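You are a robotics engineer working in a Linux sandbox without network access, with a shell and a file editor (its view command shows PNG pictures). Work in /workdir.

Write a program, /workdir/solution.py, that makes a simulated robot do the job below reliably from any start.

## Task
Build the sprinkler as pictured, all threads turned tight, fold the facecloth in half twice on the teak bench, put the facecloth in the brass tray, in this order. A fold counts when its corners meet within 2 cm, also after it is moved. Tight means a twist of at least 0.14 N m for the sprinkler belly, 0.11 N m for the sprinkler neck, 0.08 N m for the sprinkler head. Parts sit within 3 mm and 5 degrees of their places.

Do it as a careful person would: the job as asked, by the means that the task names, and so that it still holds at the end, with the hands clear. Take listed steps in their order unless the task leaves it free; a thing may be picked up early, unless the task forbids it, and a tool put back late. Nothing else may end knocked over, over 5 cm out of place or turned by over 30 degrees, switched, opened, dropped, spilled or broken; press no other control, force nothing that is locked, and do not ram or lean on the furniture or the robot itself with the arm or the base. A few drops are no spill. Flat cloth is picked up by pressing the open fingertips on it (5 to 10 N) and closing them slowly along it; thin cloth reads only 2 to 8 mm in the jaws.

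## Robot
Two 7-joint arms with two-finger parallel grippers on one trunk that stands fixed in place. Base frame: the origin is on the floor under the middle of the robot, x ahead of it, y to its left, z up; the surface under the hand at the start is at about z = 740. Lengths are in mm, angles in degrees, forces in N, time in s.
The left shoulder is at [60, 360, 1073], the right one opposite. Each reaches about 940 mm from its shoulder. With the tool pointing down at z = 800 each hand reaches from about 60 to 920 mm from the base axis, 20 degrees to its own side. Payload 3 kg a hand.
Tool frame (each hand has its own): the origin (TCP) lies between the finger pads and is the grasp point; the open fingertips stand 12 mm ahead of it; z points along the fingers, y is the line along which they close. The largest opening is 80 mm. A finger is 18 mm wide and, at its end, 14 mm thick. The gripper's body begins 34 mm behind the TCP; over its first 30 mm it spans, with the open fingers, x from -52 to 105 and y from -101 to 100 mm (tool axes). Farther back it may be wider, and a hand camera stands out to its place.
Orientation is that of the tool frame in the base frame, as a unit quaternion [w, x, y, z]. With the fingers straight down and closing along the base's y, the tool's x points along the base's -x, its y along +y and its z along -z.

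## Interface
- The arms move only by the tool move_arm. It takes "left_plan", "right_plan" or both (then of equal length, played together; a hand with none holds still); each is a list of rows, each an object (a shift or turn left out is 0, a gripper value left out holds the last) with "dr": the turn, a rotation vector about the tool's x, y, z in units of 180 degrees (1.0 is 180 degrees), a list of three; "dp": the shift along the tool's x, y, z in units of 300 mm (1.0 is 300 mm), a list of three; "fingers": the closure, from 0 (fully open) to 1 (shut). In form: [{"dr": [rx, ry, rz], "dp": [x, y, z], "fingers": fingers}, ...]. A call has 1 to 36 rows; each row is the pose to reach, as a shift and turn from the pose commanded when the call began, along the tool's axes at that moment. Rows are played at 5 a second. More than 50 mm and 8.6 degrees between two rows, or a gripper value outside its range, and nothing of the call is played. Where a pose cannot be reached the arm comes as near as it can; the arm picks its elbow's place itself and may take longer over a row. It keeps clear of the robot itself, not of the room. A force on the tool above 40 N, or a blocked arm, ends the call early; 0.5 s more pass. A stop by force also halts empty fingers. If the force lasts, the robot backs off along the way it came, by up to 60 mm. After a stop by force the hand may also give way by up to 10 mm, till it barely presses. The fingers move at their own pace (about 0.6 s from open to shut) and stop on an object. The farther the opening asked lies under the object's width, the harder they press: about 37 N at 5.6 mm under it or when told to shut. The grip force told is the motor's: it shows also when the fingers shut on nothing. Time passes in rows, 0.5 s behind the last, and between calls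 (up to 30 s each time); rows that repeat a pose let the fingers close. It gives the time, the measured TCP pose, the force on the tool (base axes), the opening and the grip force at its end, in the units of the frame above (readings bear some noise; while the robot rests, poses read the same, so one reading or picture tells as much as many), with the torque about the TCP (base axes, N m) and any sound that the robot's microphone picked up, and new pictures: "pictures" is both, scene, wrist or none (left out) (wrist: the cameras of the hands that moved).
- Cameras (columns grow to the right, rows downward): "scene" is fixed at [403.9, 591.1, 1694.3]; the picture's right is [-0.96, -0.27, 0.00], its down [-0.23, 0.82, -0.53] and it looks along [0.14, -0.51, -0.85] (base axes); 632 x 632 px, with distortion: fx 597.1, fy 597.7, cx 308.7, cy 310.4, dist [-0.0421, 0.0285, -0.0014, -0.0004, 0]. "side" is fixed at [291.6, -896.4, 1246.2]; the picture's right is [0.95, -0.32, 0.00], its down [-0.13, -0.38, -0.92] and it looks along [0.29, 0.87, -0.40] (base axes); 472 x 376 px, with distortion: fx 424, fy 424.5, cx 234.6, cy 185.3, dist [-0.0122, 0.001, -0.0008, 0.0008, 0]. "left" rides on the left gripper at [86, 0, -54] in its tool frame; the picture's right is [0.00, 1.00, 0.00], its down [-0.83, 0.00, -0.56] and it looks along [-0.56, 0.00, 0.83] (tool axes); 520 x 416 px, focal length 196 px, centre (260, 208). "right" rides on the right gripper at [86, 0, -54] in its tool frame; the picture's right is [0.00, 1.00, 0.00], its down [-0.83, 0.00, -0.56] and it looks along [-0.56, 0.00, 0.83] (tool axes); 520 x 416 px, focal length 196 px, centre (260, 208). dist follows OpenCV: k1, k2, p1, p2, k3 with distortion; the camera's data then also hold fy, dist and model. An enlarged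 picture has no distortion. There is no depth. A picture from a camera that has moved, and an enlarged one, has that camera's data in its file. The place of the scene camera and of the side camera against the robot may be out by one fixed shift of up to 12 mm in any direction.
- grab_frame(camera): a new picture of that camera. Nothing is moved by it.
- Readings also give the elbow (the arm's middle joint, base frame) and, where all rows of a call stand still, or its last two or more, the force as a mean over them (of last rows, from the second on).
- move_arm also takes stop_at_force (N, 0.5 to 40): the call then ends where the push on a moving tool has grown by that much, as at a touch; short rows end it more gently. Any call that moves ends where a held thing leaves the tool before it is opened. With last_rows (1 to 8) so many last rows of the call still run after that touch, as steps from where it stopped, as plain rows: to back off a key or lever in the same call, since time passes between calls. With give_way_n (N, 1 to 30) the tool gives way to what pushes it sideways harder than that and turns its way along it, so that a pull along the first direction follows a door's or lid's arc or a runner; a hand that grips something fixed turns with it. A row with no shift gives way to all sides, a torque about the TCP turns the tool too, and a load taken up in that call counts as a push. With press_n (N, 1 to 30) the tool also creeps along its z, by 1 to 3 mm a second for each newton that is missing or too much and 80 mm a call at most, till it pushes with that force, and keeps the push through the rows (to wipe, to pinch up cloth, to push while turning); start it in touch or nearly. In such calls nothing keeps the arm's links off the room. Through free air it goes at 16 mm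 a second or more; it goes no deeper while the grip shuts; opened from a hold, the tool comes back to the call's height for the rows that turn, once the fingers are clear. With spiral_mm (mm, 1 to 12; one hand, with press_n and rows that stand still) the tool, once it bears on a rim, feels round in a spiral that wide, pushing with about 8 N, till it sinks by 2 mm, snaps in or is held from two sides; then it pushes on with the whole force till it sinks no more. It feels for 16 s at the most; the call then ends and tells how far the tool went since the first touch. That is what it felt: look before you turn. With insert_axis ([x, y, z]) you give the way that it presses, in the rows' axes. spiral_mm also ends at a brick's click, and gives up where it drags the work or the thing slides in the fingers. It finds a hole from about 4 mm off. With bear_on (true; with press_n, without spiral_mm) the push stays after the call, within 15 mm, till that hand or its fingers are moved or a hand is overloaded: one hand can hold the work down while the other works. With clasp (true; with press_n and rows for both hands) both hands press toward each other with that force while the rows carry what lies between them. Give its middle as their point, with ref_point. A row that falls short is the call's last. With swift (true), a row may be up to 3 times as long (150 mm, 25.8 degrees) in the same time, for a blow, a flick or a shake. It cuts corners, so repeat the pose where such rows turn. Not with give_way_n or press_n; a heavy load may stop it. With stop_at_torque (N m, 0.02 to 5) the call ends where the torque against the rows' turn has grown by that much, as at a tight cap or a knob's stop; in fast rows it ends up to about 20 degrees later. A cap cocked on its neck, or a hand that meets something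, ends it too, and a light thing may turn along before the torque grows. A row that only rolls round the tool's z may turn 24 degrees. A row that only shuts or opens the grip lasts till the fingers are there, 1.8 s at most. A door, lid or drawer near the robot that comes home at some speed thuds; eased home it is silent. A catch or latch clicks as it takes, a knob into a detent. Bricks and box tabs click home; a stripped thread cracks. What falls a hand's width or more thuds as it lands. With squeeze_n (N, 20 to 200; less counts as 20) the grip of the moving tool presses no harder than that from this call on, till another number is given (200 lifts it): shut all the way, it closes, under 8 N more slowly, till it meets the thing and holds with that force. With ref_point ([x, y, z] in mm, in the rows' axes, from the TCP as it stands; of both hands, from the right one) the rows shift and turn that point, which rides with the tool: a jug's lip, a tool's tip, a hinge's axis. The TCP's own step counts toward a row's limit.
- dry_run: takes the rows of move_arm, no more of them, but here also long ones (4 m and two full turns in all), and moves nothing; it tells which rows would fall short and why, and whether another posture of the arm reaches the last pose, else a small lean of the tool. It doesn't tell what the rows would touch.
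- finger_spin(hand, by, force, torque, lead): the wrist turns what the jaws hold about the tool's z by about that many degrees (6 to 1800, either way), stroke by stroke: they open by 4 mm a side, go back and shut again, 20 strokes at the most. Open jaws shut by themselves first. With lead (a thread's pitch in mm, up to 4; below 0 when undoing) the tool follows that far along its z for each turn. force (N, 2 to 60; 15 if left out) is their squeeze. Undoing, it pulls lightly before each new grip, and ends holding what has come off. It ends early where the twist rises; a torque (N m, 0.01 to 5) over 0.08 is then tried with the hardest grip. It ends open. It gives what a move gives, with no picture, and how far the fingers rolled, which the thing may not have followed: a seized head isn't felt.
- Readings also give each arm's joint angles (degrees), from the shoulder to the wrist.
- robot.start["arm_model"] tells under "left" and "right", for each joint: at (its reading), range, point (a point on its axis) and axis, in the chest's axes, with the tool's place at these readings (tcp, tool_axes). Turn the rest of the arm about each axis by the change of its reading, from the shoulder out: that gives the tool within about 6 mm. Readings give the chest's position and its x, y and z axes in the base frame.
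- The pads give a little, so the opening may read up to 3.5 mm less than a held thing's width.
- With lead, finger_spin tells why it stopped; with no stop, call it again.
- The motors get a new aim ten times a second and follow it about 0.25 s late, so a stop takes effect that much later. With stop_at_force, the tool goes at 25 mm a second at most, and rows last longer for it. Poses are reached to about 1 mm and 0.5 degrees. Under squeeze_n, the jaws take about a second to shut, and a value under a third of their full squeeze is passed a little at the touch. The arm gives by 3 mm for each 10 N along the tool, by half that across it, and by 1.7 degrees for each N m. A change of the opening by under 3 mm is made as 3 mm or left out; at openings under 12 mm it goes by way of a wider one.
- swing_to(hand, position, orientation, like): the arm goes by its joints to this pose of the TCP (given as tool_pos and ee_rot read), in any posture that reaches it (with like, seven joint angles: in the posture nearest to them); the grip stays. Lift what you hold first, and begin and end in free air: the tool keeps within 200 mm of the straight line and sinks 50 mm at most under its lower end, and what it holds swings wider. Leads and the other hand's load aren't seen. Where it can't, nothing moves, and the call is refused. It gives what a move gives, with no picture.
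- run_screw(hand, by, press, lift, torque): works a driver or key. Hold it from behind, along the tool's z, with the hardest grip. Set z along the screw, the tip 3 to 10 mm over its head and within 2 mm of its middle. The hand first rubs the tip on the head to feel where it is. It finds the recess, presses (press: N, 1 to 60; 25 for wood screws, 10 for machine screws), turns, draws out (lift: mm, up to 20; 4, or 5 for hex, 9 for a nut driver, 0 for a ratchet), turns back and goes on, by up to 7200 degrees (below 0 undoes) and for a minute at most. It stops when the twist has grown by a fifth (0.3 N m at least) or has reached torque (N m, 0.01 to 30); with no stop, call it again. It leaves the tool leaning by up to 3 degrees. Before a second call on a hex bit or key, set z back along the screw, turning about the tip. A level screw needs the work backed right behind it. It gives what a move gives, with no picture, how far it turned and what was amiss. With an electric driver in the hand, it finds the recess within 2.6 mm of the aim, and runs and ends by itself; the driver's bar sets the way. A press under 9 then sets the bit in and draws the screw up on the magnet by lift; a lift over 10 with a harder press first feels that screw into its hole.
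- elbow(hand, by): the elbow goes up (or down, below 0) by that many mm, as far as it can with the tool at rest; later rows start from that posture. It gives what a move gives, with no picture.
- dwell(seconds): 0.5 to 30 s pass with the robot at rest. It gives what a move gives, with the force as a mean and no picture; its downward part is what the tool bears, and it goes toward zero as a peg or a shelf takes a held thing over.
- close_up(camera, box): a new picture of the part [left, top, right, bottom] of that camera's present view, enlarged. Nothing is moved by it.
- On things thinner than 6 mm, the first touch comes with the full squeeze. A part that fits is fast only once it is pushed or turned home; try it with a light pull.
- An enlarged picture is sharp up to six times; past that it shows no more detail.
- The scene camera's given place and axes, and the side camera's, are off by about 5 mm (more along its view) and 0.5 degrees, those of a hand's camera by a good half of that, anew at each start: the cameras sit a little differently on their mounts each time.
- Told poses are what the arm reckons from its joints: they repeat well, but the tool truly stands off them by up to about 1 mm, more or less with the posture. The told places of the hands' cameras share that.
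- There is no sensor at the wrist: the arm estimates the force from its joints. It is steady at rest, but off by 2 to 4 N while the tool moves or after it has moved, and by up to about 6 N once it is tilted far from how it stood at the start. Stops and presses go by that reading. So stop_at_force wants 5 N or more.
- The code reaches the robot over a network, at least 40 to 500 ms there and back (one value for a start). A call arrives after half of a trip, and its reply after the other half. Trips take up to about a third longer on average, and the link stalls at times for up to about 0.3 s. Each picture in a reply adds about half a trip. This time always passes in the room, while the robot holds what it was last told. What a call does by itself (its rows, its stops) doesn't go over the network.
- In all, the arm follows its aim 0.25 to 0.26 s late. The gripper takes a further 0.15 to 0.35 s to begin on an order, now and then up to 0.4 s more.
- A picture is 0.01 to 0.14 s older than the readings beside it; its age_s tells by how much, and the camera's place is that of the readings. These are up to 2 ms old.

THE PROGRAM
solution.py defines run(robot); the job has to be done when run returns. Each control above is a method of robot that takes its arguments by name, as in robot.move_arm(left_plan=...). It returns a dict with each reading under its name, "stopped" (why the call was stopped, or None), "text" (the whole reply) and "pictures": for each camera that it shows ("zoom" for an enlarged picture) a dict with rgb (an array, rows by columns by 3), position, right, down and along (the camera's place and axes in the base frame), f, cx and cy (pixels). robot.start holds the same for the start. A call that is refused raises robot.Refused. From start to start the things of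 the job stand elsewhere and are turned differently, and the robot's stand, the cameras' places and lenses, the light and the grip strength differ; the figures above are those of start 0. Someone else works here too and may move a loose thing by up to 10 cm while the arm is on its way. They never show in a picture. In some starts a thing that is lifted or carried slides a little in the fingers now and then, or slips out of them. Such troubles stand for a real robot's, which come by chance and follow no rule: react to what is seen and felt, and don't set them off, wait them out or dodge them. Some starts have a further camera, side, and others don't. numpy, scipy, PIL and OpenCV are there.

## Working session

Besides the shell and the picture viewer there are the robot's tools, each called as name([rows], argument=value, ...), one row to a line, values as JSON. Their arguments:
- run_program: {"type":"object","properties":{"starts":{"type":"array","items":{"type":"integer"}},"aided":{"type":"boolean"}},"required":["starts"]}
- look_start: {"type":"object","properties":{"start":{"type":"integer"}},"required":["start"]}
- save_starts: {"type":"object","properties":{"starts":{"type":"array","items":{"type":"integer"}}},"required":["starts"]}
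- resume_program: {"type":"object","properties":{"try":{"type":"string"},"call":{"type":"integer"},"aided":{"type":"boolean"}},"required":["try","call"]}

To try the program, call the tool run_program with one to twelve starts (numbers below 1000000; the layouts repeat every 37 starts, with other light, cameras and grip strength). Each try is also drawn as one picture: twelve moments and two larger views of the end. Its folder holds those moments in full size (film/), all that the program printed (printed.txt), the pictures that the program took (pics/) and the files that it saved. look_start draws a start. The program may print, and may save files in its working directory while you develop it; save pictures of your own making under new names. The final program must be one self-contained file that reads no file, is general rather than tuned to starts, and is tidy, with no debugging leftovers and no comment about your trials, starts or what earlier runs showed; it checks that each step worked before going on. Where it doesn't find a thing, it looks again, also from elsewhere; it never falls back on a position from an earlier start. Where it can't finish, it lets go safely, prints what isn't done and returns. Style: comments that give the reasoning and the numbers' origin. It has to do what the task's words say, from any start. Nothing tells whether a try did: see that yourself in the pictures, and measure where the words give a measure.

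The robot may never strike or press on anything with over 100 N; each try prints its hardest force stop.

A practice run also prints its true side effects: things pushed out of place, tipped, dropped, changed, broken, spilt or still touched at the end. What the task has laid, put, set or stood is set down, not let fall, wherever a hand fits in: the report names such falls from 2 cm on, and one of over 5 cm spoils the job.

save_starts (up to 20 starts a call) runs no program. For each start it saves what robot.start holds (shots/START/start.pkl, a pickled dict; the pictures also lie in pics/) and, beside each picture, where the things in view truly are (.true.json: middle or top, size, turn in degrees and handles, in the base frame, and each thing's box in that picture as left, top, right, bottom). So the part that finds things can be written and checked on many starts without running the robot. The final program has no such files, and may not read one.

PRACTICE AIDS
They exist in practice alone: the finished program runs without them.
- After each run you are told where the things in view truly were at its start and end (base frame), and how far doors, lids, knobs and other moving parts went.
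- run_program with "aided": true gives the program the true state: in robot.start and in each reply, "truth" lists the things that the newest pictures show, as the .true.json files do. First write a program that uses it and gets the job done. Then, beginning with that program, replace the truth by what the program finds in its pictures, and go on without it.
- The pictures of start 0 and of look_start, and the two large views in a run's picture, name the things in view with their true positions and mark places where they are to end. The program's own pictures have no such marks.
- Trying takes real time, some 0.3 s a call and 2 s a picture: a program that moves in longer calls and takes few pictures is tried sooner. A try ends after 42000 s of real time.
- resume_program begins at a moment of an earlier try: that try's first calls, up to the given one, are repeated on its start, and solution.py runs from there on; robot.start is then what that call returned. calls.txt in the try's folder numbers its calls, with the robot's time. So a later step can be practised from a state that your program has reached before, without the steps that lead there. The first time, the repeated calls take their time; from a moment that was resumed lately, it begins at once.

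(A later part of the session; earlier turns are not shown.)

```bash
cd /workdir && cat src/75_fold.py
```

```text
# ---------------------------------------------------------------- folding the facecloth
# The cloth is lifted by a corner, and the left hand catches the next one as it hangs. Laid down
# so, its trailing edge lies straight. Taken up by that edge, it is laid down again and folded
# back on itself. The right hand alone makes the second fold and carries the cloth to the tray.
PARK = {hand: pose_at(SHOULDER[hand] + [530, 0, 20]) for hand in HANDS}
STRIP_YAW = -20.0  # slanted, so that the right arm reaches the far end past the left hand
HANG_HEIGHT = 1330.0  # the diagonal hangs clear of the bench, and the arm still reaches
FULL_STRETCH = 770.0  # from shoulder to wrist with the fingers down; dry runs fall short at 800
# The jaws' opening for a pinch, how far in from the edge it is made, and the widths that the
# jaws then read. Fingers that start close together gather the upper layers only.
Pinch = namedtuple('Pinch', 'opening inset tilt push least most')
CORNER = Pinch(36, 19, 6, 7, 1.5, 30)
TOPMOST = Pinch(30, 0, 0, 7, 1.5, 30)
SINGLE = Pinch(36, 18, 0, 7, 1.5, 9)
DOUBLE = Pinch(50, 22, 7, 10, 6.6, 14)
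FOURFOLD = Pinch(60, 27, 12, 10, 14, 30)
CARRY = dict(across=40, down=[(25, 65, 0), (0, 33, 0)], press=0)


def leaned(hand, pose, least=0):
    """The pose, leant toward the shoulder by as much as the arm needs to reach it."""
    away = heading(arm_heading(hand, pose) - pose[3])
    for lean in range(least, 32, 2):
        leaning = pose + lean * np.r_[0, 0, 0, 0, -away[0], away[1]]
        if norm(backed(leaning, WRIST_BACK)[:3] - SHOULDER[hand]) < FULL_STRETCH:
            break
    return leaning


def check(condition, otherwise):
    if not condition:
        raise Mishap(otherwise)


class Folder:
    """Folds the facecloth twice between the tray and the bench's right end, and lays it in the tray."""

    def __init__(self, arms, eyes, room):
        self.arms, self.eyes, self.room = arms, eyes, room
        self.front, self.end = room.layout.front, room.layout.wall - BENCH_LENGTH
        self.hook = np.array([self.front + 200, self.end + 160, HANG_HEIGHT])
        self.calibrated = False
        self.attempt = 0
        self.hang_length = np.hypot(CLOTH_LONG, CLOTH_SHORT)
        self.layered = False  # whether corners may lie on one another, so that a pinch takes both
        self.trailing = False  # whether it has been drawn down so that one corner lies clear

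    def fold(self):
        """Returns whether the cloth lies folded in the tray. After a mishap it starts afresh."""
        for self.attempt in range(12):
            try:
                self.let_go()
                if not self.calibrated:
                    self.calibrate()
                self.lay_out(self.catch_corner(self.hang_by_corner()))
                self.put_in_tray(self.fold_across(self.fold_lengthwise()))
                return True
            except Mishap as mishap:
                print(f'Facecloth: {mishap}.')
        return False

    def holds(self, hand):
        return SINGLE.least < self.arms.width(hand) < 30

    def go(self, hand, pose, opening=None):
        travel(self.arms, self.room, hand, pose, opening)

    def calibrate(self):
        """Measures how the right camera sits on its hand, with the sprinkler as the mark."""
        stack = self.room.parts['foot']
        spot = at_height(stack.centre + [-60, -260, 0], 1060)
        views = []
        for turn in (-25, 25):
            self.go('right', pose_at(spot, bearing(stack.centre - spot) + turn), WIDE_OPEN)
            views.append(self.eyes.closer('right', stack.envelope(18)))
        mount = np.zeros(6)
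        align(views, stack, (0, 0, 0, 0), (12, 8, 6, 4, 3, 2, 1.5, 1, 0.7, 0.7), mount)
        log('  mount right', mount[:3], np.degrees(mount[3:]), edge_support(views, stack))
        if edge_support(views, stack) > SURE:  # else the told place, some 3 mm off, has to do
            self.eyes.mount['right'] = mount
        self.calibrated = True

    def pinch(self, hand, pose, inward, pinch):
        """Presses the open fingertips on the cloth and closes them. Returns whether they hold it.

        `pose` stands on the cloth's edge; `inward` is the bearing from there into the cloth.
        """
        arms, inward = self.arms, heading(inward)
        side = np.sign(axes_of(pose)[:, 1] @ inward)
        pose = pose + np.r_[pinch.inset * inward, 0, 0, side * pinch.tilt]
        # The tray is light: a finger that hooks its rim would drag it away.
        tips = pose[:3] + np.linspace(-1, 1, 9)[:, None] * (pinch.opening / 2 + 14) * inward
        check(np.abs(self.room.layout.tray.outside(tips)).min() > 12, "it lies too near the tray's rim")
        arms.move(hand, at_height(pose, BENCH + 80), opening=pinch.opening)
        arms.feel(hand, at_height(pose, BENCH + 8))
        arms.grip([hand], pinch.opening, press_n=pinch.push)
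        log('  pressed', hand, arms.pose(hand)[2] - BENCH)
        for _ in range(3):  # a fold that shifts between the jaws ends the call early
            width = min(arms.width(hand), pinch.opening)
            openings = np.r_[np.linspace(width, 0, int(width / 5) + 1), [0] * 4]
            if arms.play({hand: [{'fingers': closure(opening)} for opening in openings]}, press_n=pinch.push):
                break
        log('  pinched', hand, arms.pose(hand)[2] - BENCH, 'w', arms.width(hand), arms.reply[hand + '_finger_force'])
        return pinch.least < arms.width(hand) < pinch.most

    def open_slowly(self, hands, opening, **options):
        openings = np.r_[np.arange(self.arms.width(hands[-1]) + 6, opening, 7), opening, opening]
        self.arms.play({hand: [{'fingers': closure(step)} for step in openings] for hand in hands}, **options)

    def let_go(self):
        """Sets down what the hands hold, and parks the left one."""
        arms = self.arms
        if self.holds('left') and not self.holds('right'):
            self.go('right', shifted(PARK['right'], [60, -120, 60]))
            self.go('left', pose_at(self.strip_edge().at(40, 20, 50), STRIP_YAW))
        if self.holds('left'):
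            self.open_slowly(['left'], 48)
        arms.move('left', backed(arms.pose('left'), 90 * (arms.pose('left')[2] < 1040)))
        self.go('left', PARK['left'], WIDE_OPEN)
        straighten(arms, self.room, 'left')
        if self.holds('right'):
            arms.move('right', pose_at(self.hook, arms.pose('right')[3]), stride=25)
            self.trail_down()

    def strip_edge(self):
        """Where the open edge of the first fold is to lie: as far left as the tray lets it."""
        start = np.array([max(self.front + 80, 370), 0, 0])  # nearer, the right arm is too bent
        edge = Edge(start, start + heading(STRIP_YAW))
        past = ((self.room.layout.tray.corners() - edge.start) @ edge.axes[1]).max() + 42
        start = edge.start + [0, past / edge.axes[1, 1], 0]
        return Edge(start, start + CLOTH_LONG * edge.axes[0])

    def corner_near(self, hand, spot, reach, ways):
        square = Oblong(spot, 0, (2 * reach + 80,) * 2)
        chart = Chart(spot - reach - 45, spot + reach + 45, 1.5)
        return find_corner(self.eyes.closer(hand, square.corners()), chart,
                           norm(chart.points(BENCH) - spot) < reach, ways)

    def find_heap(self):
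        """Looks at the cloth from above. Returns the picture, a chart, and on that the cloth and
        the places where the jaws can come down."""
        straighten(self.arms, self.room, 'right')
        aside = heading(137 * self.attempt) * min(15 * self.attempt, 30)
        self.go('right', pose_at(np.array([self.front + 300, self.end + 230, 1100]) + aside, pitch=15), WIDE_OPEN)
        view = self.eyes.whole('right')
        chart = Chart((self.front - 40, self.end - 100), (self.front + 640, self.end + 720), 1.5)
        points = chart.points(BENCH)
        heap = largest_patch(chart.draw([view], pink_measure, BENCH + 10) > 0.2)
        check(heap.sum() > 3000, 'the cloth was not seen')
        # The jaws must come down within reach, on the bench or in the tray, not astride its rim.
        out = norm(points - at_height(SHOULDER['right'], BENCH))
        level = np.abs(self.room.layout.tray.outside(points)) > 30
        return view, chart, heap, level & (points[..., 0] > self.front + 25) & (320 < out) & (out < 790)

    def lift(self, middle):
        """Rising over the heap's middle takes the cloth up without dragging it about."""
        pose = self.arms.pose('right')
        over = [leaned('right', pose_at(at_height((middle + pose[:3]) / 2, z), pose[3])) for z in (1000, 1180)]
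        self.arms.move('right', *over, stride=25)
        self.arms.move('right', pose_at(self.hook, 170), stride=25)
        # The left camera looks level from here, with room for the cloth to turn before it.
        self.arms.move('left', pose_at(self.hook + [0, 330, -250], -60), pose_at(self.hook + [0, 290, -290], -90, -55))

    def look_at_hanging(self):
        self.arms.robot.dwell(seconds=0.8)
        frame = self.hook + np.array([(x, 0, z) for x in (-150, 150) for z in (-140, -540)])
        hanging = Hanging(self.eyes.closer('left', frame), self.arms.pose('right'))
        self.hang_length = np.clip(hanging.length, 250, 475)
        return hanging

    def unfold(self):
        """Lifts the cloth by its top layer alone, so that it falls open, and draws it down again."""
        _, chart, heap, level = self.find_heap()
        points, depth = chart.points(BENCH), ndimage.distance_transform_edt(heap) * level * chart.step
        # Held off its middle, it hangs with one corner lower than the rest.
        middle, inner = points[heap].mean(0), points[depth >= min(40, 0.8 * depth.max())]
        spot = inner[((inner - middle) @ heading(150 + 137 * self.attempt)).argmax()]
        yaw = 70 - 45 * (self.attempt % 3)
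        self.go('right', pose_at(spot + UP * 170, yaw))
        check(self.pinch('right', pose_at(spot, yaw), yaw + 90, TOPMOST), 'the pinch missed it')
        self.lift(middle)
        log('  unfolded', self.look_at_hanging().length)
        self.layered = False
        self.let_go()

    def pick_corner(self):
        """Pinches the clearest corner of the heap and lifts it."""
        view, chart, heap, level = self.find_heap()
        points = chart.points(BENCH)
        level &= ndimage.distance_transform_edt(~heap) * chart.step < 45  # the hem is not pink
        if self.trailing:
            corner = find_corner(view, chart, level & (points[..., 0] < points[heap, 0].min() + 50), range(90, 271, 6))
        else:
            corner = find_corner(view, chart, level, range(-180, 180, 6), white=0.5)
        log('  heap', heap.sum(), corner.tip, corner.way, corner.clear)
        self.layered, self.trailing = True, False  # so it counts, until it hangs by one corner
        check(corner.clear > 0.6, 'no corner lay clear')
        yaw = (corner.way - 90 + 95) % 360 - 95
        yaw -= 180 * (yaw > 185)
        self.go('right', pose_at(corner.tip + UP * 170, yaw))
        corner = self.corner_near('right', corner.tip, 20, corner.way + np.arange(-15, 16, 3))
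        log('  corner', corner.tip, corner.way, corner.clear)
        check(corner.clear > 0.7, 'no corner lay clear')
        check(self.pinch('right', pose_at(corner.tip, yaw), corner.way + 180, CORNER), 'the pinch missed it')
        self.lift(points[heap].mean(0))

    def trail_down(self):
        """Draws the hanging cloth down away from the robot, so that its lowest corner trails."""
        yaw, length, near = self.arms.pose('right')[3], self.hang_length, max(self.front + 120, 420)
        self.arms.move('right', *[pose_at((near + x, self.hook[1], BENCH + max(height, 50)), yaw) for x, height in (
            (0, length + 20), (130, length - 60), (220, length - 190), (240, 50))], stride=20)
        self.open_slowly(['right'], 48)
        self.trailing = True

    def hang_by_corner(self):
        """Gets the cloth to hang by one corner. Returns the long edge's other end, from the pinch."""
        arms = self.arms
        if self.layered:
            self.unfold()
        self.pick_corner()
        hangings = [self.look_at_hanging()]
        if self.hang_length < 410:  # far short of the diagonal: the lower end may be knotted
            log('  short', hangings[0].length)
            arms.play({'right': [{'dp': [0, 0, drop / 300]} for drop in (110, 110, 0, 0) * 4]}, swift=True)
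            arms.robot.dwell(seconds=2)
            hangings = [self.look_at_hanging()]
        log('  length', self.hang_length)
        check(self.hang_length > 410, 'it did not hang by one corner')
        self.layered = False
        for yaw in range(150, -91, -20):
            arms.move('right', pose_at(self.hook, yaw), turn=5)
            hangings.append(self.look_at_hanging())
            tip, votes = find_hanging_corner(hangings)
            if votes > 2.2 and yaw < wrap(45 - bearing(tip)) + 45 + 50:
                break
        log('  hang', len(hangings), (bearing(tip), norm(tip[:2]), tip[2]), norm(tip), votes)
        # Lower than the long edge reaches, it is a bulge in the short one that has been found.
        check(votes > 1.7 and norm(tip) < 387 and abs(wrap(45 - bearing(tip))) < 145, 'no corner stood out to be caught')
        return tip

    def catch_corner(self, tip):
        """Turns that corner to the left hand, which takes it from the side.

        Returns how the right hand has to stand to the long edge for the cloth to unroll.
        """
        arms, yaw = self.arms, wrap(45 - bearing(tip)) + 45
        facing = self.hook + [0, norm(tip[:2]), tip[2]]
        for _ in range(3):
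            arms.move('right', pose_at(self.hook, yaw), turn=5)
            arms.move('left', backed(pose_at(facing, -90, -80), 100), opening=48)
            arms.robot.dwell(seconds=2)
            view = self.eyes.closer('left', facing + np.array([(-80, 0, -50), (80, 0, 50)]))
            corner, flap = find_facing_corner(view, self.hook, tip)
            log('  facing', corner - self.hook, flap)
            probe('facing', corner)
            askew = bearing(corner - self.hook) - 90
            if abs(askew) < 18:
                break
            yaw = np.clip(yaw - askew, -100, 190)
        if norm(tip[:2]) < 88:  # so near the middle the flap curls sideways: turn it toward the jaws
            turn = np.clip(yaw - 30 * np.sign(flap), -100, 190) - yaw
            arms.move('right', pose_at(self.hook, yaw + turn), turn=5)
            arms.robot.dwell(seconds=2)
            corner = self.hook + Rotation.from_euler('z', turn, degrees=True).apply(corner - self.hook)
            probe('turned', corner)
        # Jaws that open wider, or reach deeper, catch the next fold as well.
        catch = pose_at(corner + [0, -8, 14], -90, -80)
        arms.move('left', backed(catch, 50), catch, stride=20)
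        arms.grip(['left'], 0)
        arms.grip(['left'], 0)
        log('  caught', arms.width('left'))
        check(SINGLE.least < arms.width('left') < 4, 'the left hand did not catch the corner alone')
        return 0 if flap < 0 and yaw < 90 else 180

    def both(self, edge, inset, *stations, turned=180):
        """Ways for both hands, over the two ends of an edge, through (across, height) stations."""
        # Held high, the left hand leans back to keep out of the right forearm's way.
        return {hand: [leaned(hand, pose_at(edge.at(along, across, height), edge.yaw + turn), lean * (height > 190))
                       for across, height in stations]
                for hand, along, turn, lean in (('left', inset, 0, 14), ('right', edge.length - inset, turned, 0))}

    def lay_tail(self, span, *stations, turned=180):
        """Draws the hanging cloth down to the right, so that its lower edge trails and lies flat."""
        # Set down steeply, the edge would tuck under; so it is drawn on as soon as it touches.
        edge, inset = self.strip_edge(), (CLOTH_LONG - span) / 2
        self.arms.move_all(self.both(edge, inset, (stations[0][0], 305), stations[0], turned=turned), stride=15)
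        self.arms.move_all(self.both(edge, inset, *stations[1:], turned=turned), stride=25)

    def find_tail(self, within=20):
        """The trailing edge, if it lies straight: a corner that is tucked under makes it shorter."""
        edge = self.strip_edge()
        near, far = [self.corner_near(hand, edge.at(along + 10, 15), 75, edge.yaw + way + np.arange(-30, 31, 3))
                     for hand, along, way in (('left', 0, 135), ('right', CLOTH_LONG, 45))]
        tail = Edge(near.tip, far.tip)
        log('  tail', (near.tip - edge.start) @ edge.axes.T, (far.tip - edge.start) @ edge.axes.T, tail.length,
            near.way - tail.yaw - 135, far.way - tail.yaw - 45, near.clear, far.clear)
        probe('tail', tail)
        return tail if min(near.clear, far.clear) > 0.6 and abs(tail.length - CLOTH_LONG) < within else None

    def lay_out(self, turned):
        """Spreads the cloth between the hands, lays it down and lets go. Returns the straight edge."""
        arms, edge = self.arms, self.strip_edge()
        left, right = arms.pose('left'), arms.pose('right')
        span = norm((left - right)[:3]) - 10  # no more than this lies between the hands
        ways = self.both(edge, (CLOTH_LONG - span) / 2, (-25, 305), turned=turned)
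        arms.move_all({'left': [pose_at(left[:3] + [0, 100, 80], -70, -45), *ways['left']],
                       'right': [pose_at(right[:3] + [60, 0, -130], (right[3] + edge.yaw + turned) / 2),
                                 *ways['right']]}, stride=25, turn=6)
        # Let go this far out, the upper part falls clear of the edge.
        self.lay_tail(span, (-25, 288), (40, 262), (120, 220), (195, 145), (195, 55), turned=turned)
        self.open_slowly(HANDS, SINGLE.opening)
        arms.move_all(self.both(edge, (CLOTH_LONG - span) / 2, (195, 110), (90, 160), turned=turned), stride=20)
        arms.move_all(self.both(edge, 14, (90, 160)))

    def take_tail(self, inset):
        """Pinches both corners of the straight edge. Returns the edge and how far inside it."""
        arms = self.arms
        for deeper in (0, 4, 8):
            tail = self.find_tail()
            check(tail, 'its edge did not come to lie straight')
            ways = self.both(tail, inset, (deeper, 100))
            arms.move_all(ways)
            if all(self.pinch(hand, ways[hand][0], tail.yaw - 90, SINGLE) for hand in HANDS):
                return tail, deeper
            self.open_slowly(HANDS, SINGLE.opening)
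            arms.move_all(self.both(tail, inset, (SINGLE.inset, 70), (70, 160)), stride=20)
        raise Mishap('the pinches missed its corners')

    def fold_lengthwise(self):
        """Takes the cloth up by the straight edge and lays that on the other. Returns the open edge."""
        arms, inset = self.arms, 14
        tail, deeper = self.take_tail(inset)
        arms.move_all(self.both(tail, inset + 1, (45, 60), (70, 200), (15, 305)), stride=20)
        span = tail.length - 2 * inset - 2
        for sooner in (0, 15, 30, 45):  # the farther it is drawn, the surer a tuck rolls out
            self.lay_tail(span, (-25 - sooner, 288), (-sooner, 268), (60, 246), (115, 205), (130, 130))
            tail = self.find_tail(within=11)
            if tail:
                break
            check(all(map(self.holds, HANDS)), 'it slipped from a hand')
            arms.move_all(self.both(self.strip_edge(), (CLOTH_LONG - span) / 2, (80, 230), (20, 305)), stride=20)
        check(tail, 'its edge did not come to lie straight')
        self.layered = True
        # Let go just over the lower layer, the pinched rim flips out 26 mm beyond the jaws. The
        # upper layer is laid a little toward the robot: in the second fold it has the shorter way.
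        aim, inset, flip = Edge(tail.at(-6, 0), tail.at(tail.length - 6, 0)), (tail.length - span) / 2, 26 + deeper
        arms.move_all(self.both(aim, inset, (flip + 25, 65), (flip, 38), (flip, 26)), stride=10)
        self.open_slowly(HANDS, SINGLE.opening)
        arms.move_all(self.both(aim, inset, (flip, 60), (flip, 170)), stride=15)
        arms.move('left', pose_at(tail.at(inset, -170, 330), tail.yaw), PARK['left'])
        return self.inspect(tail, 2 * CLOTH_THICK)

    def inspect(self, edge, height):
        """Looks straight down on the folded cloth. Returns its open edge, if the layers match."""
        width = CLOTH_SHORT / 2
        self.arms.move('right', pose_at(edge.at(edge.length / 2, width / 2, 200), edge.yaw + 90, 15), opening=WIDE_OPEN)
        view = self.eyes.closer('right', edge.at([-40, edge.length + 40], [[-40], [width + 40]]).reshape(-1, 3))
        corners, full = measure_piece(view, edge, width, height)
        log('  piece', corners, full, 'L', corners[[1, 3], 0] - corners[[0, 2], 0], 'W', corners[2:, 1] - corners[:2, 1])
        probe('piece', edge)
        more_views(self, edge)
        return Edge(edge.at(*corners[0]), edge.at(*corners[1]))

    def fold_across(self, strip):
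        """Lays the strip's far end on its near end. Returns the open edge of the pad."""
        arms, across = self.arms, 30
        for _ in range(3):
            yaw = strip.yaw + 90
            arms.move('right', pose_at(strip.at(strip.length - DOUBLE.inset, across, 150), yaw))
            if self.pinch('right', pose_at(strip.at(strip.length, across), yaw), strip.yaw + 180, DOUBLE):
                break
            self.open_slowly(['right'], DOUBLE.opening)
            arms.move('right', pose_at(strip.at(strip.length - DOUBLE.inset, across, 120), yaw), stride=12)
            strip = self.inspect(strip, 2 * CLOTH_THICK)
        else:
            raise Mishap('the pinch missed a layer')
        # The end goes over in an arch, a little lower than would pull at the fold.
        arms.move('right', pose_at(strip.at(strip.length - 55, across, 60), yaw),
                  pose_at(strip.at(strip.length / 2, across, 150), yaw), stride=12)
        # The pinch has drawn the whole strip along a little, so its near corner is found anew.
        near = self.corner_near('right', strip.at(20, -5), 30, strip.yaw + 135 + np.arange(-9, 10, 3))
        log('  near', (near.tip - strip.start) @ strip.axes.T, near.clear)
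        check(near.clear > 0.6, 'its near corner was not seen')
        pad = Edge(near.tip, near.tip + CLOTH_LONG / 2 * strip.axes[0])
        probe('arch', pad)
        land, aside = 50, across + 7
        arms.move('right', pose_at(pad.at(land + 30, aside, 75), yaw), pose_at(pad.at(land, aside, 36), yaw), stride=12)
        self.open_slowly(['right'], DOUBLE.opening)
        arms.move('right', pose_at(pad.at(land, aside, 120), yaw), stride=12)
        return self.inspect(pad, 4 * CLOTH_THICK)

    def put_in_tray(self, pad):
        """Takes the pad by its open end, which keeps the corners together, and lays it in the tray."""
        arms, layout = self.arms, self.room.layout
        straighten(arms, self.room, 'right')
        self.go('right', pose_at(at_height(layout.tray.centre, 1060) + [0, -80, 0], 70))
        layout.tray = find_tray([self.eyes.whole('right')])
        start = layout.tray.centre + np.array([-pad.length, CLOTH_SHORT / 2]) / 2 @ layout.tray.axes
        self.carry(pad, Edge(start, start + pad.length * layout.tray.axes[0]), TRAY_FLOOR - BENCH)

    def carry(self, pad, place, floor):
        arms, across = self.arms, CARRY['across']
        self.go('right', pose_at(pad.at(pad.length / 2, across, 200), pad.yaw + 90))
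        check(self.pinch('right', pose_at(pad.at(0, across), pad.yaw + 90), pad.yaw, FOURFOLD), 'the pinch missed a layer')
        hang = CLOTH_LONG / 2 - FOURFOLD.inset - FOURFOLD.opening / 2 + 35
        arms.move('right', *[pose_at(pad.at(along, across, height), pad.yaw + 90)
                             for along, height in ((FOURFOLD.inset + 15, 70), (FOURFOLD.inset + hang - 50, hang + 60))], stride=12)
        probe('lifted', pad)
        end = CLOTH_LONG / 2
        inset = end - hang + 15
        arms.move('right', *[pose_at(place.at(along, across, height), place.yaw + 90) for along, height in (
            (end + 10, hang + 60), (end + 10, hang + 15), (end - 50, hang - 25))], stride=20)
        arms.move('right', *[pose_at(place.at(inset + along, across, floor + height), place.yaw + 90, 0, roll)
                             for along, height, roll in CARRY['down']], stride=12)
        probe('down', place)
        if CARRY['press']:
            arms.grip(['right'], 0, press_n=CARRY['press'])
            log('  set down', arms.pose('right')[2] - BENCH)
        self.open_slowly(['right'], FOURFOLD.opening)
        arms.move('right', pose_at(place.at(inset, across, 130), place.yaw + 90), stride=12)
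        return self.inspect(Edge(place.start, place.at(end, 0)), floor + 4 * CLOTH_THICK)
```

```bash
cd /workdir && cat src/00_head.py src/10_arms.py src/20_view.py src/70_cloth.py
```

```text
"""Builds the sprinkler, folds the facecloth twice and lays it in the brass tray.

Lengths are in mm, angles in degrees, forces in N, all in the robot's base frame.
"""
import copy
import itertools
from collections import namedtuple

import cv2
import numpy as np
from scipy import ndimage, optimize, spatial
from scipy.spatial.transform import Rotation

BENCH = 740.0  # height of the bench top, as the task gives it
UP = np.array([0.0, 0.0, 1.0])


class Mishap(Exception):
    """A step did not turn out as planned; the caller looks again and has another go."""


# ---------------------------------------------------------------- geometry
# A pose is [x, y, z, yaw, pitch, roll]. With all angles 0 the fingers point down, close along
# the base's y, and the hand's camera is on the robot's side. Yaw is the hand's heading; it is
# never wrapped, so that it also tells how far the wrist is wound. A positive pitch leans the
# hand's body toward its heading and raises the camera.
FINGERS_DOWN = np.diag([-1.0, 1.0, -1.0])


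def pose_at(point, yaw=0.0, pitch=0.0, roll=0.0):
    return np.array([*point, yaw, pitch, roll], float)


def axes_of(pose):
    """The tool's x, y and z as columns; also for an array of poses."""
    return Rotation.from_euler('ZYX', pose[..., 3:], degrees=True).as_matrix() @ FINGERS_DOWN


def shifted(pose, shift):
    return pose + np.r_[shift, 0.0, 0.0, 0.0]


def backed(pose, distance):
    """The pose drawn back along its own fingers."""
    return shifted(pose, -distance * axes_of(pose)[:, 2])


def at_height(thing, z):
    """A point or a pose, brought to another height."""
    return np.r_[thing[:2], z, thing[3:]]


def norm(v):
    return np.linalg.norm(v, axis=-1)


def unit(v):
    return v / np.maximum(norm(v), 1e-9)[..., None]


def heading(degrees):
    angle = np.radians(degrees)
    return np.stack([np.cos(angle), np.sin(angle), 0 * angle], -1)


def bearing(v):
    return np.degrees(np.arctan2(v[1], v[0]))


def wrap(degrees):
    return (degrees + 180) % 360 - 180


def steps_through(ways, stride=40.0, turn=8.0):
    """Cuts the legs between waypoints into even steps. Each waypoint has one pose a hand."""
    steps = []
    for a, b in zip(ways, ways[1:]):
        d = np.atleast_2d(b - a)
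        count = int(np.ceil(max(norm(d[:, :3]).max() / stride,
                                (norm(d[:, 3:5]) + np.abs(d[:, 5])).max() / turn, 1)))
        steps += [a + (b - a) * k / count for k in range(1, count + 1)]
    return np.array(steps)


# ---------------------------------------------------------------- the arms
HANDS = ('left', 'right')
WIDE_OPEN = 80.0
GIVE = 0.3  # mm that the arm gives along the tool for each newton, as the task gives it


def closure(opening):
    return float(np.clip(1 - opening / WIDE_OPEN, 0, 1))


class Arms:
    """Moves the hands by poses in the base frame and keeps the newest readings."""

    def __init__(self, robot):
        self.robot = robot
        self.reply = robot.start
        self.yaw_near = dict.fromkeys(HANDS, 0.0)
        self.chain = {hand: Chain(robot.start, hand) for hand in HANDS}

    def pose(self, hand):
        w, x, y, z = self.reply[hand + '_ee_rot']
        turn = Rotation.from_quat([x, y, z, w]) * Rotation.from_matrix(FINGERS_DOWN)
        yaw, pitch, roll = turn.as_euler('ZYX', degrees=True)
        yaw = self.yaw_near[hand] + wrap(yaw - self.yaw_near[hand])
        return pose_at(self.reply[hand + '_tool_pos'], yaw, pitch, roll)

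    def joints(self, hand):
        return np.array(self.reply[hand + '_joint angles'], float)

    def width(self, hand):
        return self.reply[hand + '_grip_width']

    def push(self, hand):
        """How hard the tool presses along its fingers."""
        return -axes_of(self.pose(hand))[:, 2] @ self.reply[hand + '_contact_force']

    def rows(self, hand, poses, opening=None):
        """Poses as rows of move_arm, which count from the present pose along the tool's axes."""
        now = self.pose(hand)
        axes = axes_of(now)
        shifts = (poses[:, :3] - now[:3]) @ axes / 300
        turns = Rotation.from_matrix(axes.T @ axes_of(poses)).as_rotvec() / np.pi
        for before, turn in zip(turns, turns[1:]):
            if norm(turn - before) > 1:  # past half a turn a rotation vector flips over
                turn -= 2 * unit(turn)
        grip = {} if opening is None else {'fingers': closure(opening)}
        return [{'dp': p.tolist(), 'dr': r.tolist(), **grip} for p, r in zip(shifts, turns)]

    def play(self, plans, **options):
        """One call of move_arm. Returns whether it ran to its end."""
        self.reply = self.robot.move_arm(**{hand + '_plan': rows for hand, rows in plans.items()},
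                                         **options)
        return not self.reply['stopped']

    def glide(self, ways, opening=None, stride=40.0, turn=8.0, **options):
        """Takes one hand or both through their waypoints. Returns whether they got there."""
        hands = list(ways)
        points = np.array([[self.pose(hand), *ways[hand]] for hand in hands]).swapaxes(0, 1)
        steps = steps_through(points, stride, turn)
        for first in range(0, len(steps), 36):
            part = steps[first:first + 36]
            plans = {hand: self.rows(hand, part[:, k], opening) for k, hand in enumerate(hands)}
            self.yaw_near.update({hand: part[len(part) // 2, k, 3] for k, hand in enumerate(hands)})
            if not self.play(plans, **options):
                return False
            # A row out of reach ends the call without a stop being told.
            miss = np.array([self.pose(hand) for hand in hands]) - part[-1]
            if norm(miss[:, :3]).max() > 12 or np.abs(miss[:, 4]).max() > 4:
                return False
        return True

    def move_all(self, ways, **options):
        if not self.glide(ways, **options):
            raise Mishap(self.reply['stopped'] or 'a pose was out of reach')

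    def move(self, hand, *ways, **options):
        self.move_all({hand: ways}, **options)

    def settle(self, hand, pose):
        """Moves, then makes up for what the arm fell short by."""
        self.move(hand, pose)
        if norm((self.pose(hand) - pose)[:3]) > 0.3:
            self.move(hand, pose)

    def feel(self, hand, *ways, stride=5.0):
        """Moves slowly and stops at a touch. Returns whether something was touched."""
        # The force reads up to 4 N off in motion, so 6 N is the lightest sure touch.
        return not self.glide({hand: ways}, stride=stride, stop_at_force=6)

    def grip(self, hands, opening, **options):
        self.play({hand: [{'fingers': closure(opening)}] * 3 for hand in hands}, **options)

    def advance(self, hand, distance):
        """Shifts the tool along its fingers, or back for a distance below 0."""
        count = int(abs(distance) // 30) + 1
        return self.play({hand: [{'dp': [0, 0, distance * k / count / 300]}
                                 for k in range(1, count + 1)]})

    def roll(self, hand, angle, pace=22.0, **options):
        """Turns a hand that points down about its fingers; above 0 is clockwise from above."""
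        count = int(np.ceil(abs(angle) / pace))
        self.yaw_near[hand] = self.pose(hand)[3] - angle / 2
        return self.play({hand: [{'dr': [0, 0, angle * k / count / 180]}
                                 for k in range(1, count + 1)]}, **options)

    def ease(self, hand):
        """Takes back the push that a pressing call leaves on."""
        self.advance(hand, -GIVE * max(self.push(hand) - 1, 0))

    def raise_elbow(self, hand):
        """Move by move the elbow drifts to one side; this brings it back over the arm."""
        points = self.chain[hand].forward(self.joints(hand))[0]
        if abs((points[3] - points[0]) @ unit(np.cross(points[4] - points[0], UP))) > 60:
            self.reply = self.robot.elbow(hand=hand, by=100)

    def unwind(self, hand):
        """Takes the posture that the arm had at the start; the hand stays where it is."""
        self.raise_elbow(hand)
        self.reply = self.robot.swing_to(
            hand=hand, position=self.reply[hand + '_tool_pos'],
            orientation=self.reply[hand + '_ee_rot'], like=self.chain[hand].told.tolist())

    def reaches(self, hand, *ways):
        """Whether the arm could follow these waypoints from its present posture."""
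        steps = steps_through([self.pose(hand), *ways], stride=400, turn=45)
        reply = self.robot.dry_run(**{hand + '_plan': self.rows(hand, steps[:36])})
        return 'short' not in reply['text']


# ---------------------------------------------------------------- pictures
# The hands' cameras as the task gives them: place and axes in the tool frame, size and lens.
CAMERA_PLACE = np.array([86.0, 0.0, -54.0])
CAMERA_AXES = np.array([[0, 1, 0], [-0.8267, 0, -0.5626], [-0.5626, 0, 0.8267]]).T
CAMERA_SIZE = np.array([520.0, 416.0])
CAMERA_F = 196.0


def hand_blocks(opening):
    """The hand as boxes in the tool frame, each by its lowest and its highest corner.

    Finger tips and body are the task's figures; the rest was measured from pictures.
    """
    blocks = [((-33, -101, -100), (33, 101, -34)),  # body
              ((-52, -45, -100), (98, 45, -45)), ((0, -45, -100), (105, 45, -57)),  # the camera
              ((-86, -24, -158), (0, 24, -105))]  # the handle on the wrist
    for side in (-1, 1):
        for wide, thick, back, front in ((9, 14, -12, 12), (11, 27, -34, -10)):
            y = sorted((side * opening / 2, side * (opening / 2 + thick)))
            blocks.append(((-wide, y[0], back), (wide, y[1], front)))
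    return np.array(blocks, float)


def sample(image, pixels):
    """The image at fractional pixels, given in an array of any shape."""
    flat = pixels.reshape(-1, 2).astype(np.float32)
    rows = -(-len(flat) // 4096)  # cv2.remap takes no side over 32767
    grid = np.resize(flat, (rows, min(len(flat), 4096), 2))
    values = cv2.remap(image, grid, None, cv2.INTER_LINEAR, borderMode=cv2.BORDER_REPLICATE)
    depth = image.shape[2:]
    return values.reshape(-1, *depth)[:len(flat)].reshape(pixels.shape[:-1] + depth)


class View:
    """A picture of a hand's camera with its geometry. Pixel centres lie on whole numbers."""

    def __init__(self, picture, mount, opening):
        self.rgb = picture['rgb']
        self.told_place = np.array(picture['position'], float)
        self.told_axes = np.array([picture['right'], picture['down'], picture['along']], float).T
        self.f = picture['f']
        self.centre = np.array([picture['cx'], picture['cy']]) - 0.5
        self.remount(mount)
        smooth = cv2.GaussianBlur(self.rgb.astype(np.float32), (0, 0), 0.9)
        # Brightness counts less than hue for edges: polished metal is full of highlights.
        self.lab = cv2.cvtColor(smooth / 255, cv2.COLOR_RGB2Lab) * np.float32([0.7, 1, 1])
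        # Ratios of the channels do not change with the light's strength; 8 tames dark grain.
        red, green, blue = np.log(smooth + 8).transpose(2, 0, 1)
        self.hue = np.dstack([red - green, blue - green])
        self.light = green
        self.free = self.past_the_hand(opening)

    def past_the_hand(self, opening):
        """1 where the picture shows the room and 0 where the hand's own fingers or body are."""
        free = np.ones(self.rgb.shape[:2], np.uint8)
        blocks = hand_blocks(opening) + np.array([-2.5, 2.5])[:, None]
        for block in np.delete(blocks, [1, 2, 3], axis=0):
            local = (np.array(list(itertools.product(*block.T))) - CAMERA_PLACE) @ CAMERA_AXES
            pixels = self.centre + self.f * local[:, :2] / np.maximum(local[:, 2:], 5.0)
            cv2.fillConvexPoly(free, cv2.convexHull(pixels.astype(np.int32)), 0)
        free[[0, -1]] = free[:, [0, -1]] = 0
        return free

    def remount(self, mount):
        """Corrects the told pose by a shift (mm) and a turn (radians) in the camera's axes."""
        self.place = self.told_place + self.told_axes @ mount[:3]
        self.axes = self.told_axes @ Rotation.from_rotvec(mount[3:]).as_matrix()

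    def project(self, points):
        local = (points - self.place) @ self.axes
        return self.centre + self.f * local[..., :2] / np.maximum(local[..., 2:], 1.0)

    def rays(self, pixels):
        flat = (pixels - self.centre) / self.f
        return unit(flat @ self.axes[:, :2].T + self.axes[:, 2])

    def on_level(self, pixels, z):
        rays = self.rays(pixels)
        return self.place + rays * (z - self.place[2]) / np.minimum(rays[..., 2:], -1e-3)

    def shows(self, pixels):
        return sample(self.free, pixels) > 0

    def scale(self, point):
        """Pixels to the mm at that point."""
        return self.f / ((point - self.place) @ self.axes[:, 2])


class Eyes:
    """Takes pictures with the hands' cameras."""

    def __init__(self, arms):
        self.arms = arms
        self.mount = {hand: np.zeros(6) for hand in HANDS}

    def whole(self, hand):
        picture = self.arms.robot.grab_frame(camera=hand)['pictures'][hand]
        return View(picture, self.mount[hand], self.arms.width(hand))

    def closer(self, hand, points, tiles=1):
        """An enlarged picture that holds these points, put together from tiles by tiles."""
        pose = self.arms.pose(hand)
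        local = ((points - pose[:3]) @ axes_of(pose) - CAMERA_PLACE) @ CAMERA_AXES
        pixels = CAMERA_SIZE / 2 + CAMERA_F * local[:, :2] / np.maximum(local[:, 2:], 1.0)
        # Past six times a picture shows no more. Sizes of 10 by 8 keep the tiles on whole pixels.
        share = np.clip((np.ptp(pixels, axis=0) / CAMERA_SIZE).max(), 1 / 6, 1)
        tile = np.array([10, 8]) * min(np.ceil(share * 52 / tiles), 52 // tiles)
        corner = (pixels.min(0) + pixels.max(0) - tile * tiles) / 2
        corner = np.clip(corner, 0, CAMERA_SIZE - tile * tiles).round()
        pictures = [[self.arms.robot.close_up(
            camera=hand, box=[*map(float, corner + tile * (i, j)), *map(float, corner + tile * (i + 1, j + 1))]
        )['pictures']['zoom'] for i in range(tiles)] for j in range(tiles)]
        rgb = np.vstack([np.hstack([picture['rgb'] for picture in row]) for row in pictures])
        return View({**pictures[0][0], 'rgb': rgb}, self.mount[hand], self.arms.width(hand))


# ---------------------------------------------------------------- the facecloth in pictures
CLOTH_LONG, CLOTH_SHORT, CLOTH_THICK = 397.0, 280.0, 5.0  # measured from pictures
HEM_HUE = np.array([-0.22, 0.33])

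Corner = namedtuple('Corner', 'tip way clear')  # `way` is the bearing that the tip points along


def cloth_measure(view):
    """Above 0 on the cloth, pink or white; below 0 on teak, brass, the floor and the green table."""
    red, blue = tint(view).transpose(2, 0, 1)
    return np.clip(np.minimum(blue - 0.22 - 0.55 * np.maximum(red + 0.1, 0), red + 0.36) / 0.08, -1, 1)


def pink_measure(view):
    """Above 0 on the pink alone, even against the red floor; 0 where glare leaves no hue."""
    red, blue = view.hue.transpose(2, 0, 1)
    pink = np.clip(np.minimum(red + blue - 0.28, 2 * blue + 0.25) / 0.12, -1, 1)
    return np.where(view.rgb[..., 0] > 250, np.maximum(pink, 0), pink)


def largest_patch(mask):
    labels = ndimage.label(ndimage.binary_opening(mask, iterations=2))[0]
    return labels == np.bincount(labels.ravel(), minlength=2)[1:].argmax() + 1


def wedge(first, last, size):
    """Weights, on a grid of 1.5 mm, just inside and just outside the angle between two bearings."""
    near = Chart([-45] * 2, [46] * 2, 1.5).points(0.0)
    outside = (near @ np.transpose([heading(first - 90), heading(last + 90)])).max(-1)
    weight = np.abs(outside) * np.exp(-0.5 * ((outside / 3.5) ** 2 + (norm(near) / size) ** 2))
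    return [np.float32(part / part.sum()) for part in (weight * (outside < 0), weight * (outside > 0))]


def find_corner(view, chart, allowed, ways, white=0.0):
    """The clearest right angle in the outline of cloth that lies flat on the bench.

    `white` is the weight given to a white hem in the corner: a fold can look like a corner too.
    """
    level = BENCH + CLOTH_THICK / 2
    drawn = chart.draw([view], cloth_measure, level)
    hem = chart.draw([view], lambda view: likeness(tint(view), HEM_HUE), level)
    corners = []
    for way in ways:
        inner, outer = wedge(way + 135, way + 225, 22)
        clear = cv2.filter2D(drawn, -1, (inner - outer) / 2)
        score = allowed * (clear + white * cv2.filter2D(hem, -1, inner)) / (1 + white / 2)
        i, j = np.unravel_index(score.argmax(), score.shape)
        corners.append(Corner(np.array([chart.x[i], chart.y[j], BENCH]), way, score[i, j]))
    return max(corners, key=lambda corner: corner.clear)


class Hanging:
    """The cloth under the right hand, drawn on the upright plane through the pinch along x."""
    STEP, WIDE = 1.5, 180

    def __init__(self, view, pinch):
        self.view, self.pinch = view, pinch
        down, across = np.mgrid[0:580:self.STEP, -self.WIDE:self.WIDE:self.STEP]
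        pixels = view.project(pinch[:3] + across[..., None] * heading(0) - down[..., None] * UP)
        drawn = np.float32(sample(np.float32(pink_measure(view)), pixels) * view.shows(pixels))
        self.length = down[largest_patch(drawn > 0.2)].max(initial=0)
        # The corner's long edge runs up to the pinch; its short one runs inward and down.
        fits = []
        for slope in (5, 20, 35):
            kernel = np.subtract(*wedge(194, 270 + slope, 20)) / 2
            fits.append(np.where(across > 0, cv2.filter2D(drawn, -1, kernel),
                                 cv2.filter2D(drawn, -1, kernel[:, ::-1])))
        # A straight edge fits by half. The blur allows for the cloth's swaying as it is turned.
        tips = np.clip((np.max(fits, axis=0) - 0.55) / 0.35, 0, 1)
        beyond = ndimage.distance_transform_edt(drawn < -0.2) * self.STEP
        self.votes = np.float32(cv2.GaussianBlur(ndimage.maximum_filter(tips, 3), (0, 0), 1.2)
                                - np.clip((beyond - 5) / 15, 0, 1))

    def vote(self, points):
        """Up to 1 for points of the hand's frame that show as a tip; down to -1 off the cloth."""
        camera = self.view.place - self.pinch[:3]
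        rays = Rotation.from_euler('z', self.pinch[3], degrees=True).apply(points) - camera
        x, _, z = (camera - rays * camera[1] / rays[:, 1:2]).T
        return sample(self.votes, np.c_[x + self.WIDE, -z] / self.STEP)


def find_hanging_corner(hangings):
    """The far end of the long edge, as the hand's frame has it, and the votes for it.

    The cloth turns with the hand much as one body. The edge's length, less what the pinch takes
    up, tells its end from the bulges of the folds, which hang higher or lower.
    """
    angle, out, edge = np.mgrid[-180:180:3.0, 50:131:3.0, 336:393:2.0].reshape(3, -1)
    points = heading(angle) * out[:, None] - np.sqrt(edge ** 2 - out ** 2)[:, None] * UP
    votes = sum(hanging.vote(points) for hanging in hangings)
    return points[votes.argmax()], votes.max()


def find_facing_corner(view, pinch, tip):
    """Finds that corner again once it faces the camera, where it stands pink against pink.

    Returns its place, and above 0 if its lit flap runs off toward +x, the other side being the
    cloth's dark inside. The long edge shows as a step in brightness that ends at the corner.
    """
    bearings = np.arange(50.0, 131.0)
    tips = heading(bearings) * norm(tip[:2]) + tip[2] * UP
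    shares = np.r_[np.linspace(0.90, 0.99, 12), np.linspace(1.04, 1.10, 8)]  # of the way down
    lines = pinch + shares[:, None, None] * tips
    sides = [view.project(lines + [x, 0, 0]) for x in (4, -4)]
    plus, minus = (sample(view.light, side) for side in sides)
    inside = np.minimum(*(sample(np.float32(pink_measure(view)), side) for side in sides)) >= 0
    step = ((plus - minus) * np.where(inside, 1.0, 0.3))[:12].mean(0)
    score = (np.abs(step) - 0.5 * np.abs((plus - minus)[12:].mean(0))) * np.exp(-0.5 * ((bearings - 90) / 40) ** 2)
    return pinch + tips[score.argmax()], step[score.argmax()]


class Edge:
    """A straight edge on the bench, with axes along it, across it to its right, and up."""

    def __init__(self, start, end):
        self.start, self.length = at_height(start, BENCH), norm((end - start)[:2])
        self.yaw = bearing(end - start)
        self.axes = np.array([heading(self.yaw), heading(self.yaw - 90), UP])

    def at(self, along, across, height=0.0):
        return self.start + np.stack(np.broadcast_arrays(along, across, height), -1) @ self.axes


def measure_piece(view, edge, width, height):
    """The four corners of the folded cloth that lies along an edge, and how well it fills them.

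    The corners come as (along, across): both on the edge's own side, then both on the other.
    """
    along, across = np.mgrid[-50:edge.length + 50:1.0, -50:width + 50:1.0]
    pixels = view.project(edge.at(along, across, height))
    cloth = largest_patch(sample(np.float32(cloth_measure(view)), pixels) * view.shows(pixels) > 0)
    if cloth.sum() < edge.length * width / 2:
        raise Mishap('the cloth was not where it had been laid')
    cells = np.c_[along[cloth], across[cloth]]
    corners = []
    for way in np.array([(-1, -1), (1, -1), (-1, 1), (1, 1)]):
        # Each corner is where the two edges near it meet; its very tip may be round.
        outward = cells * way
        near = outward[(outward > outward[outward.sum(1).argmax()] - 45).all(1)]
        corners.append(np.percentile(near, 99, axis=0) * way)
    corners = np.array(corners)
    return corners, len(cells) / cv2.contourArea(np.float32(corners[[0, 1, 3, 2]]))
```

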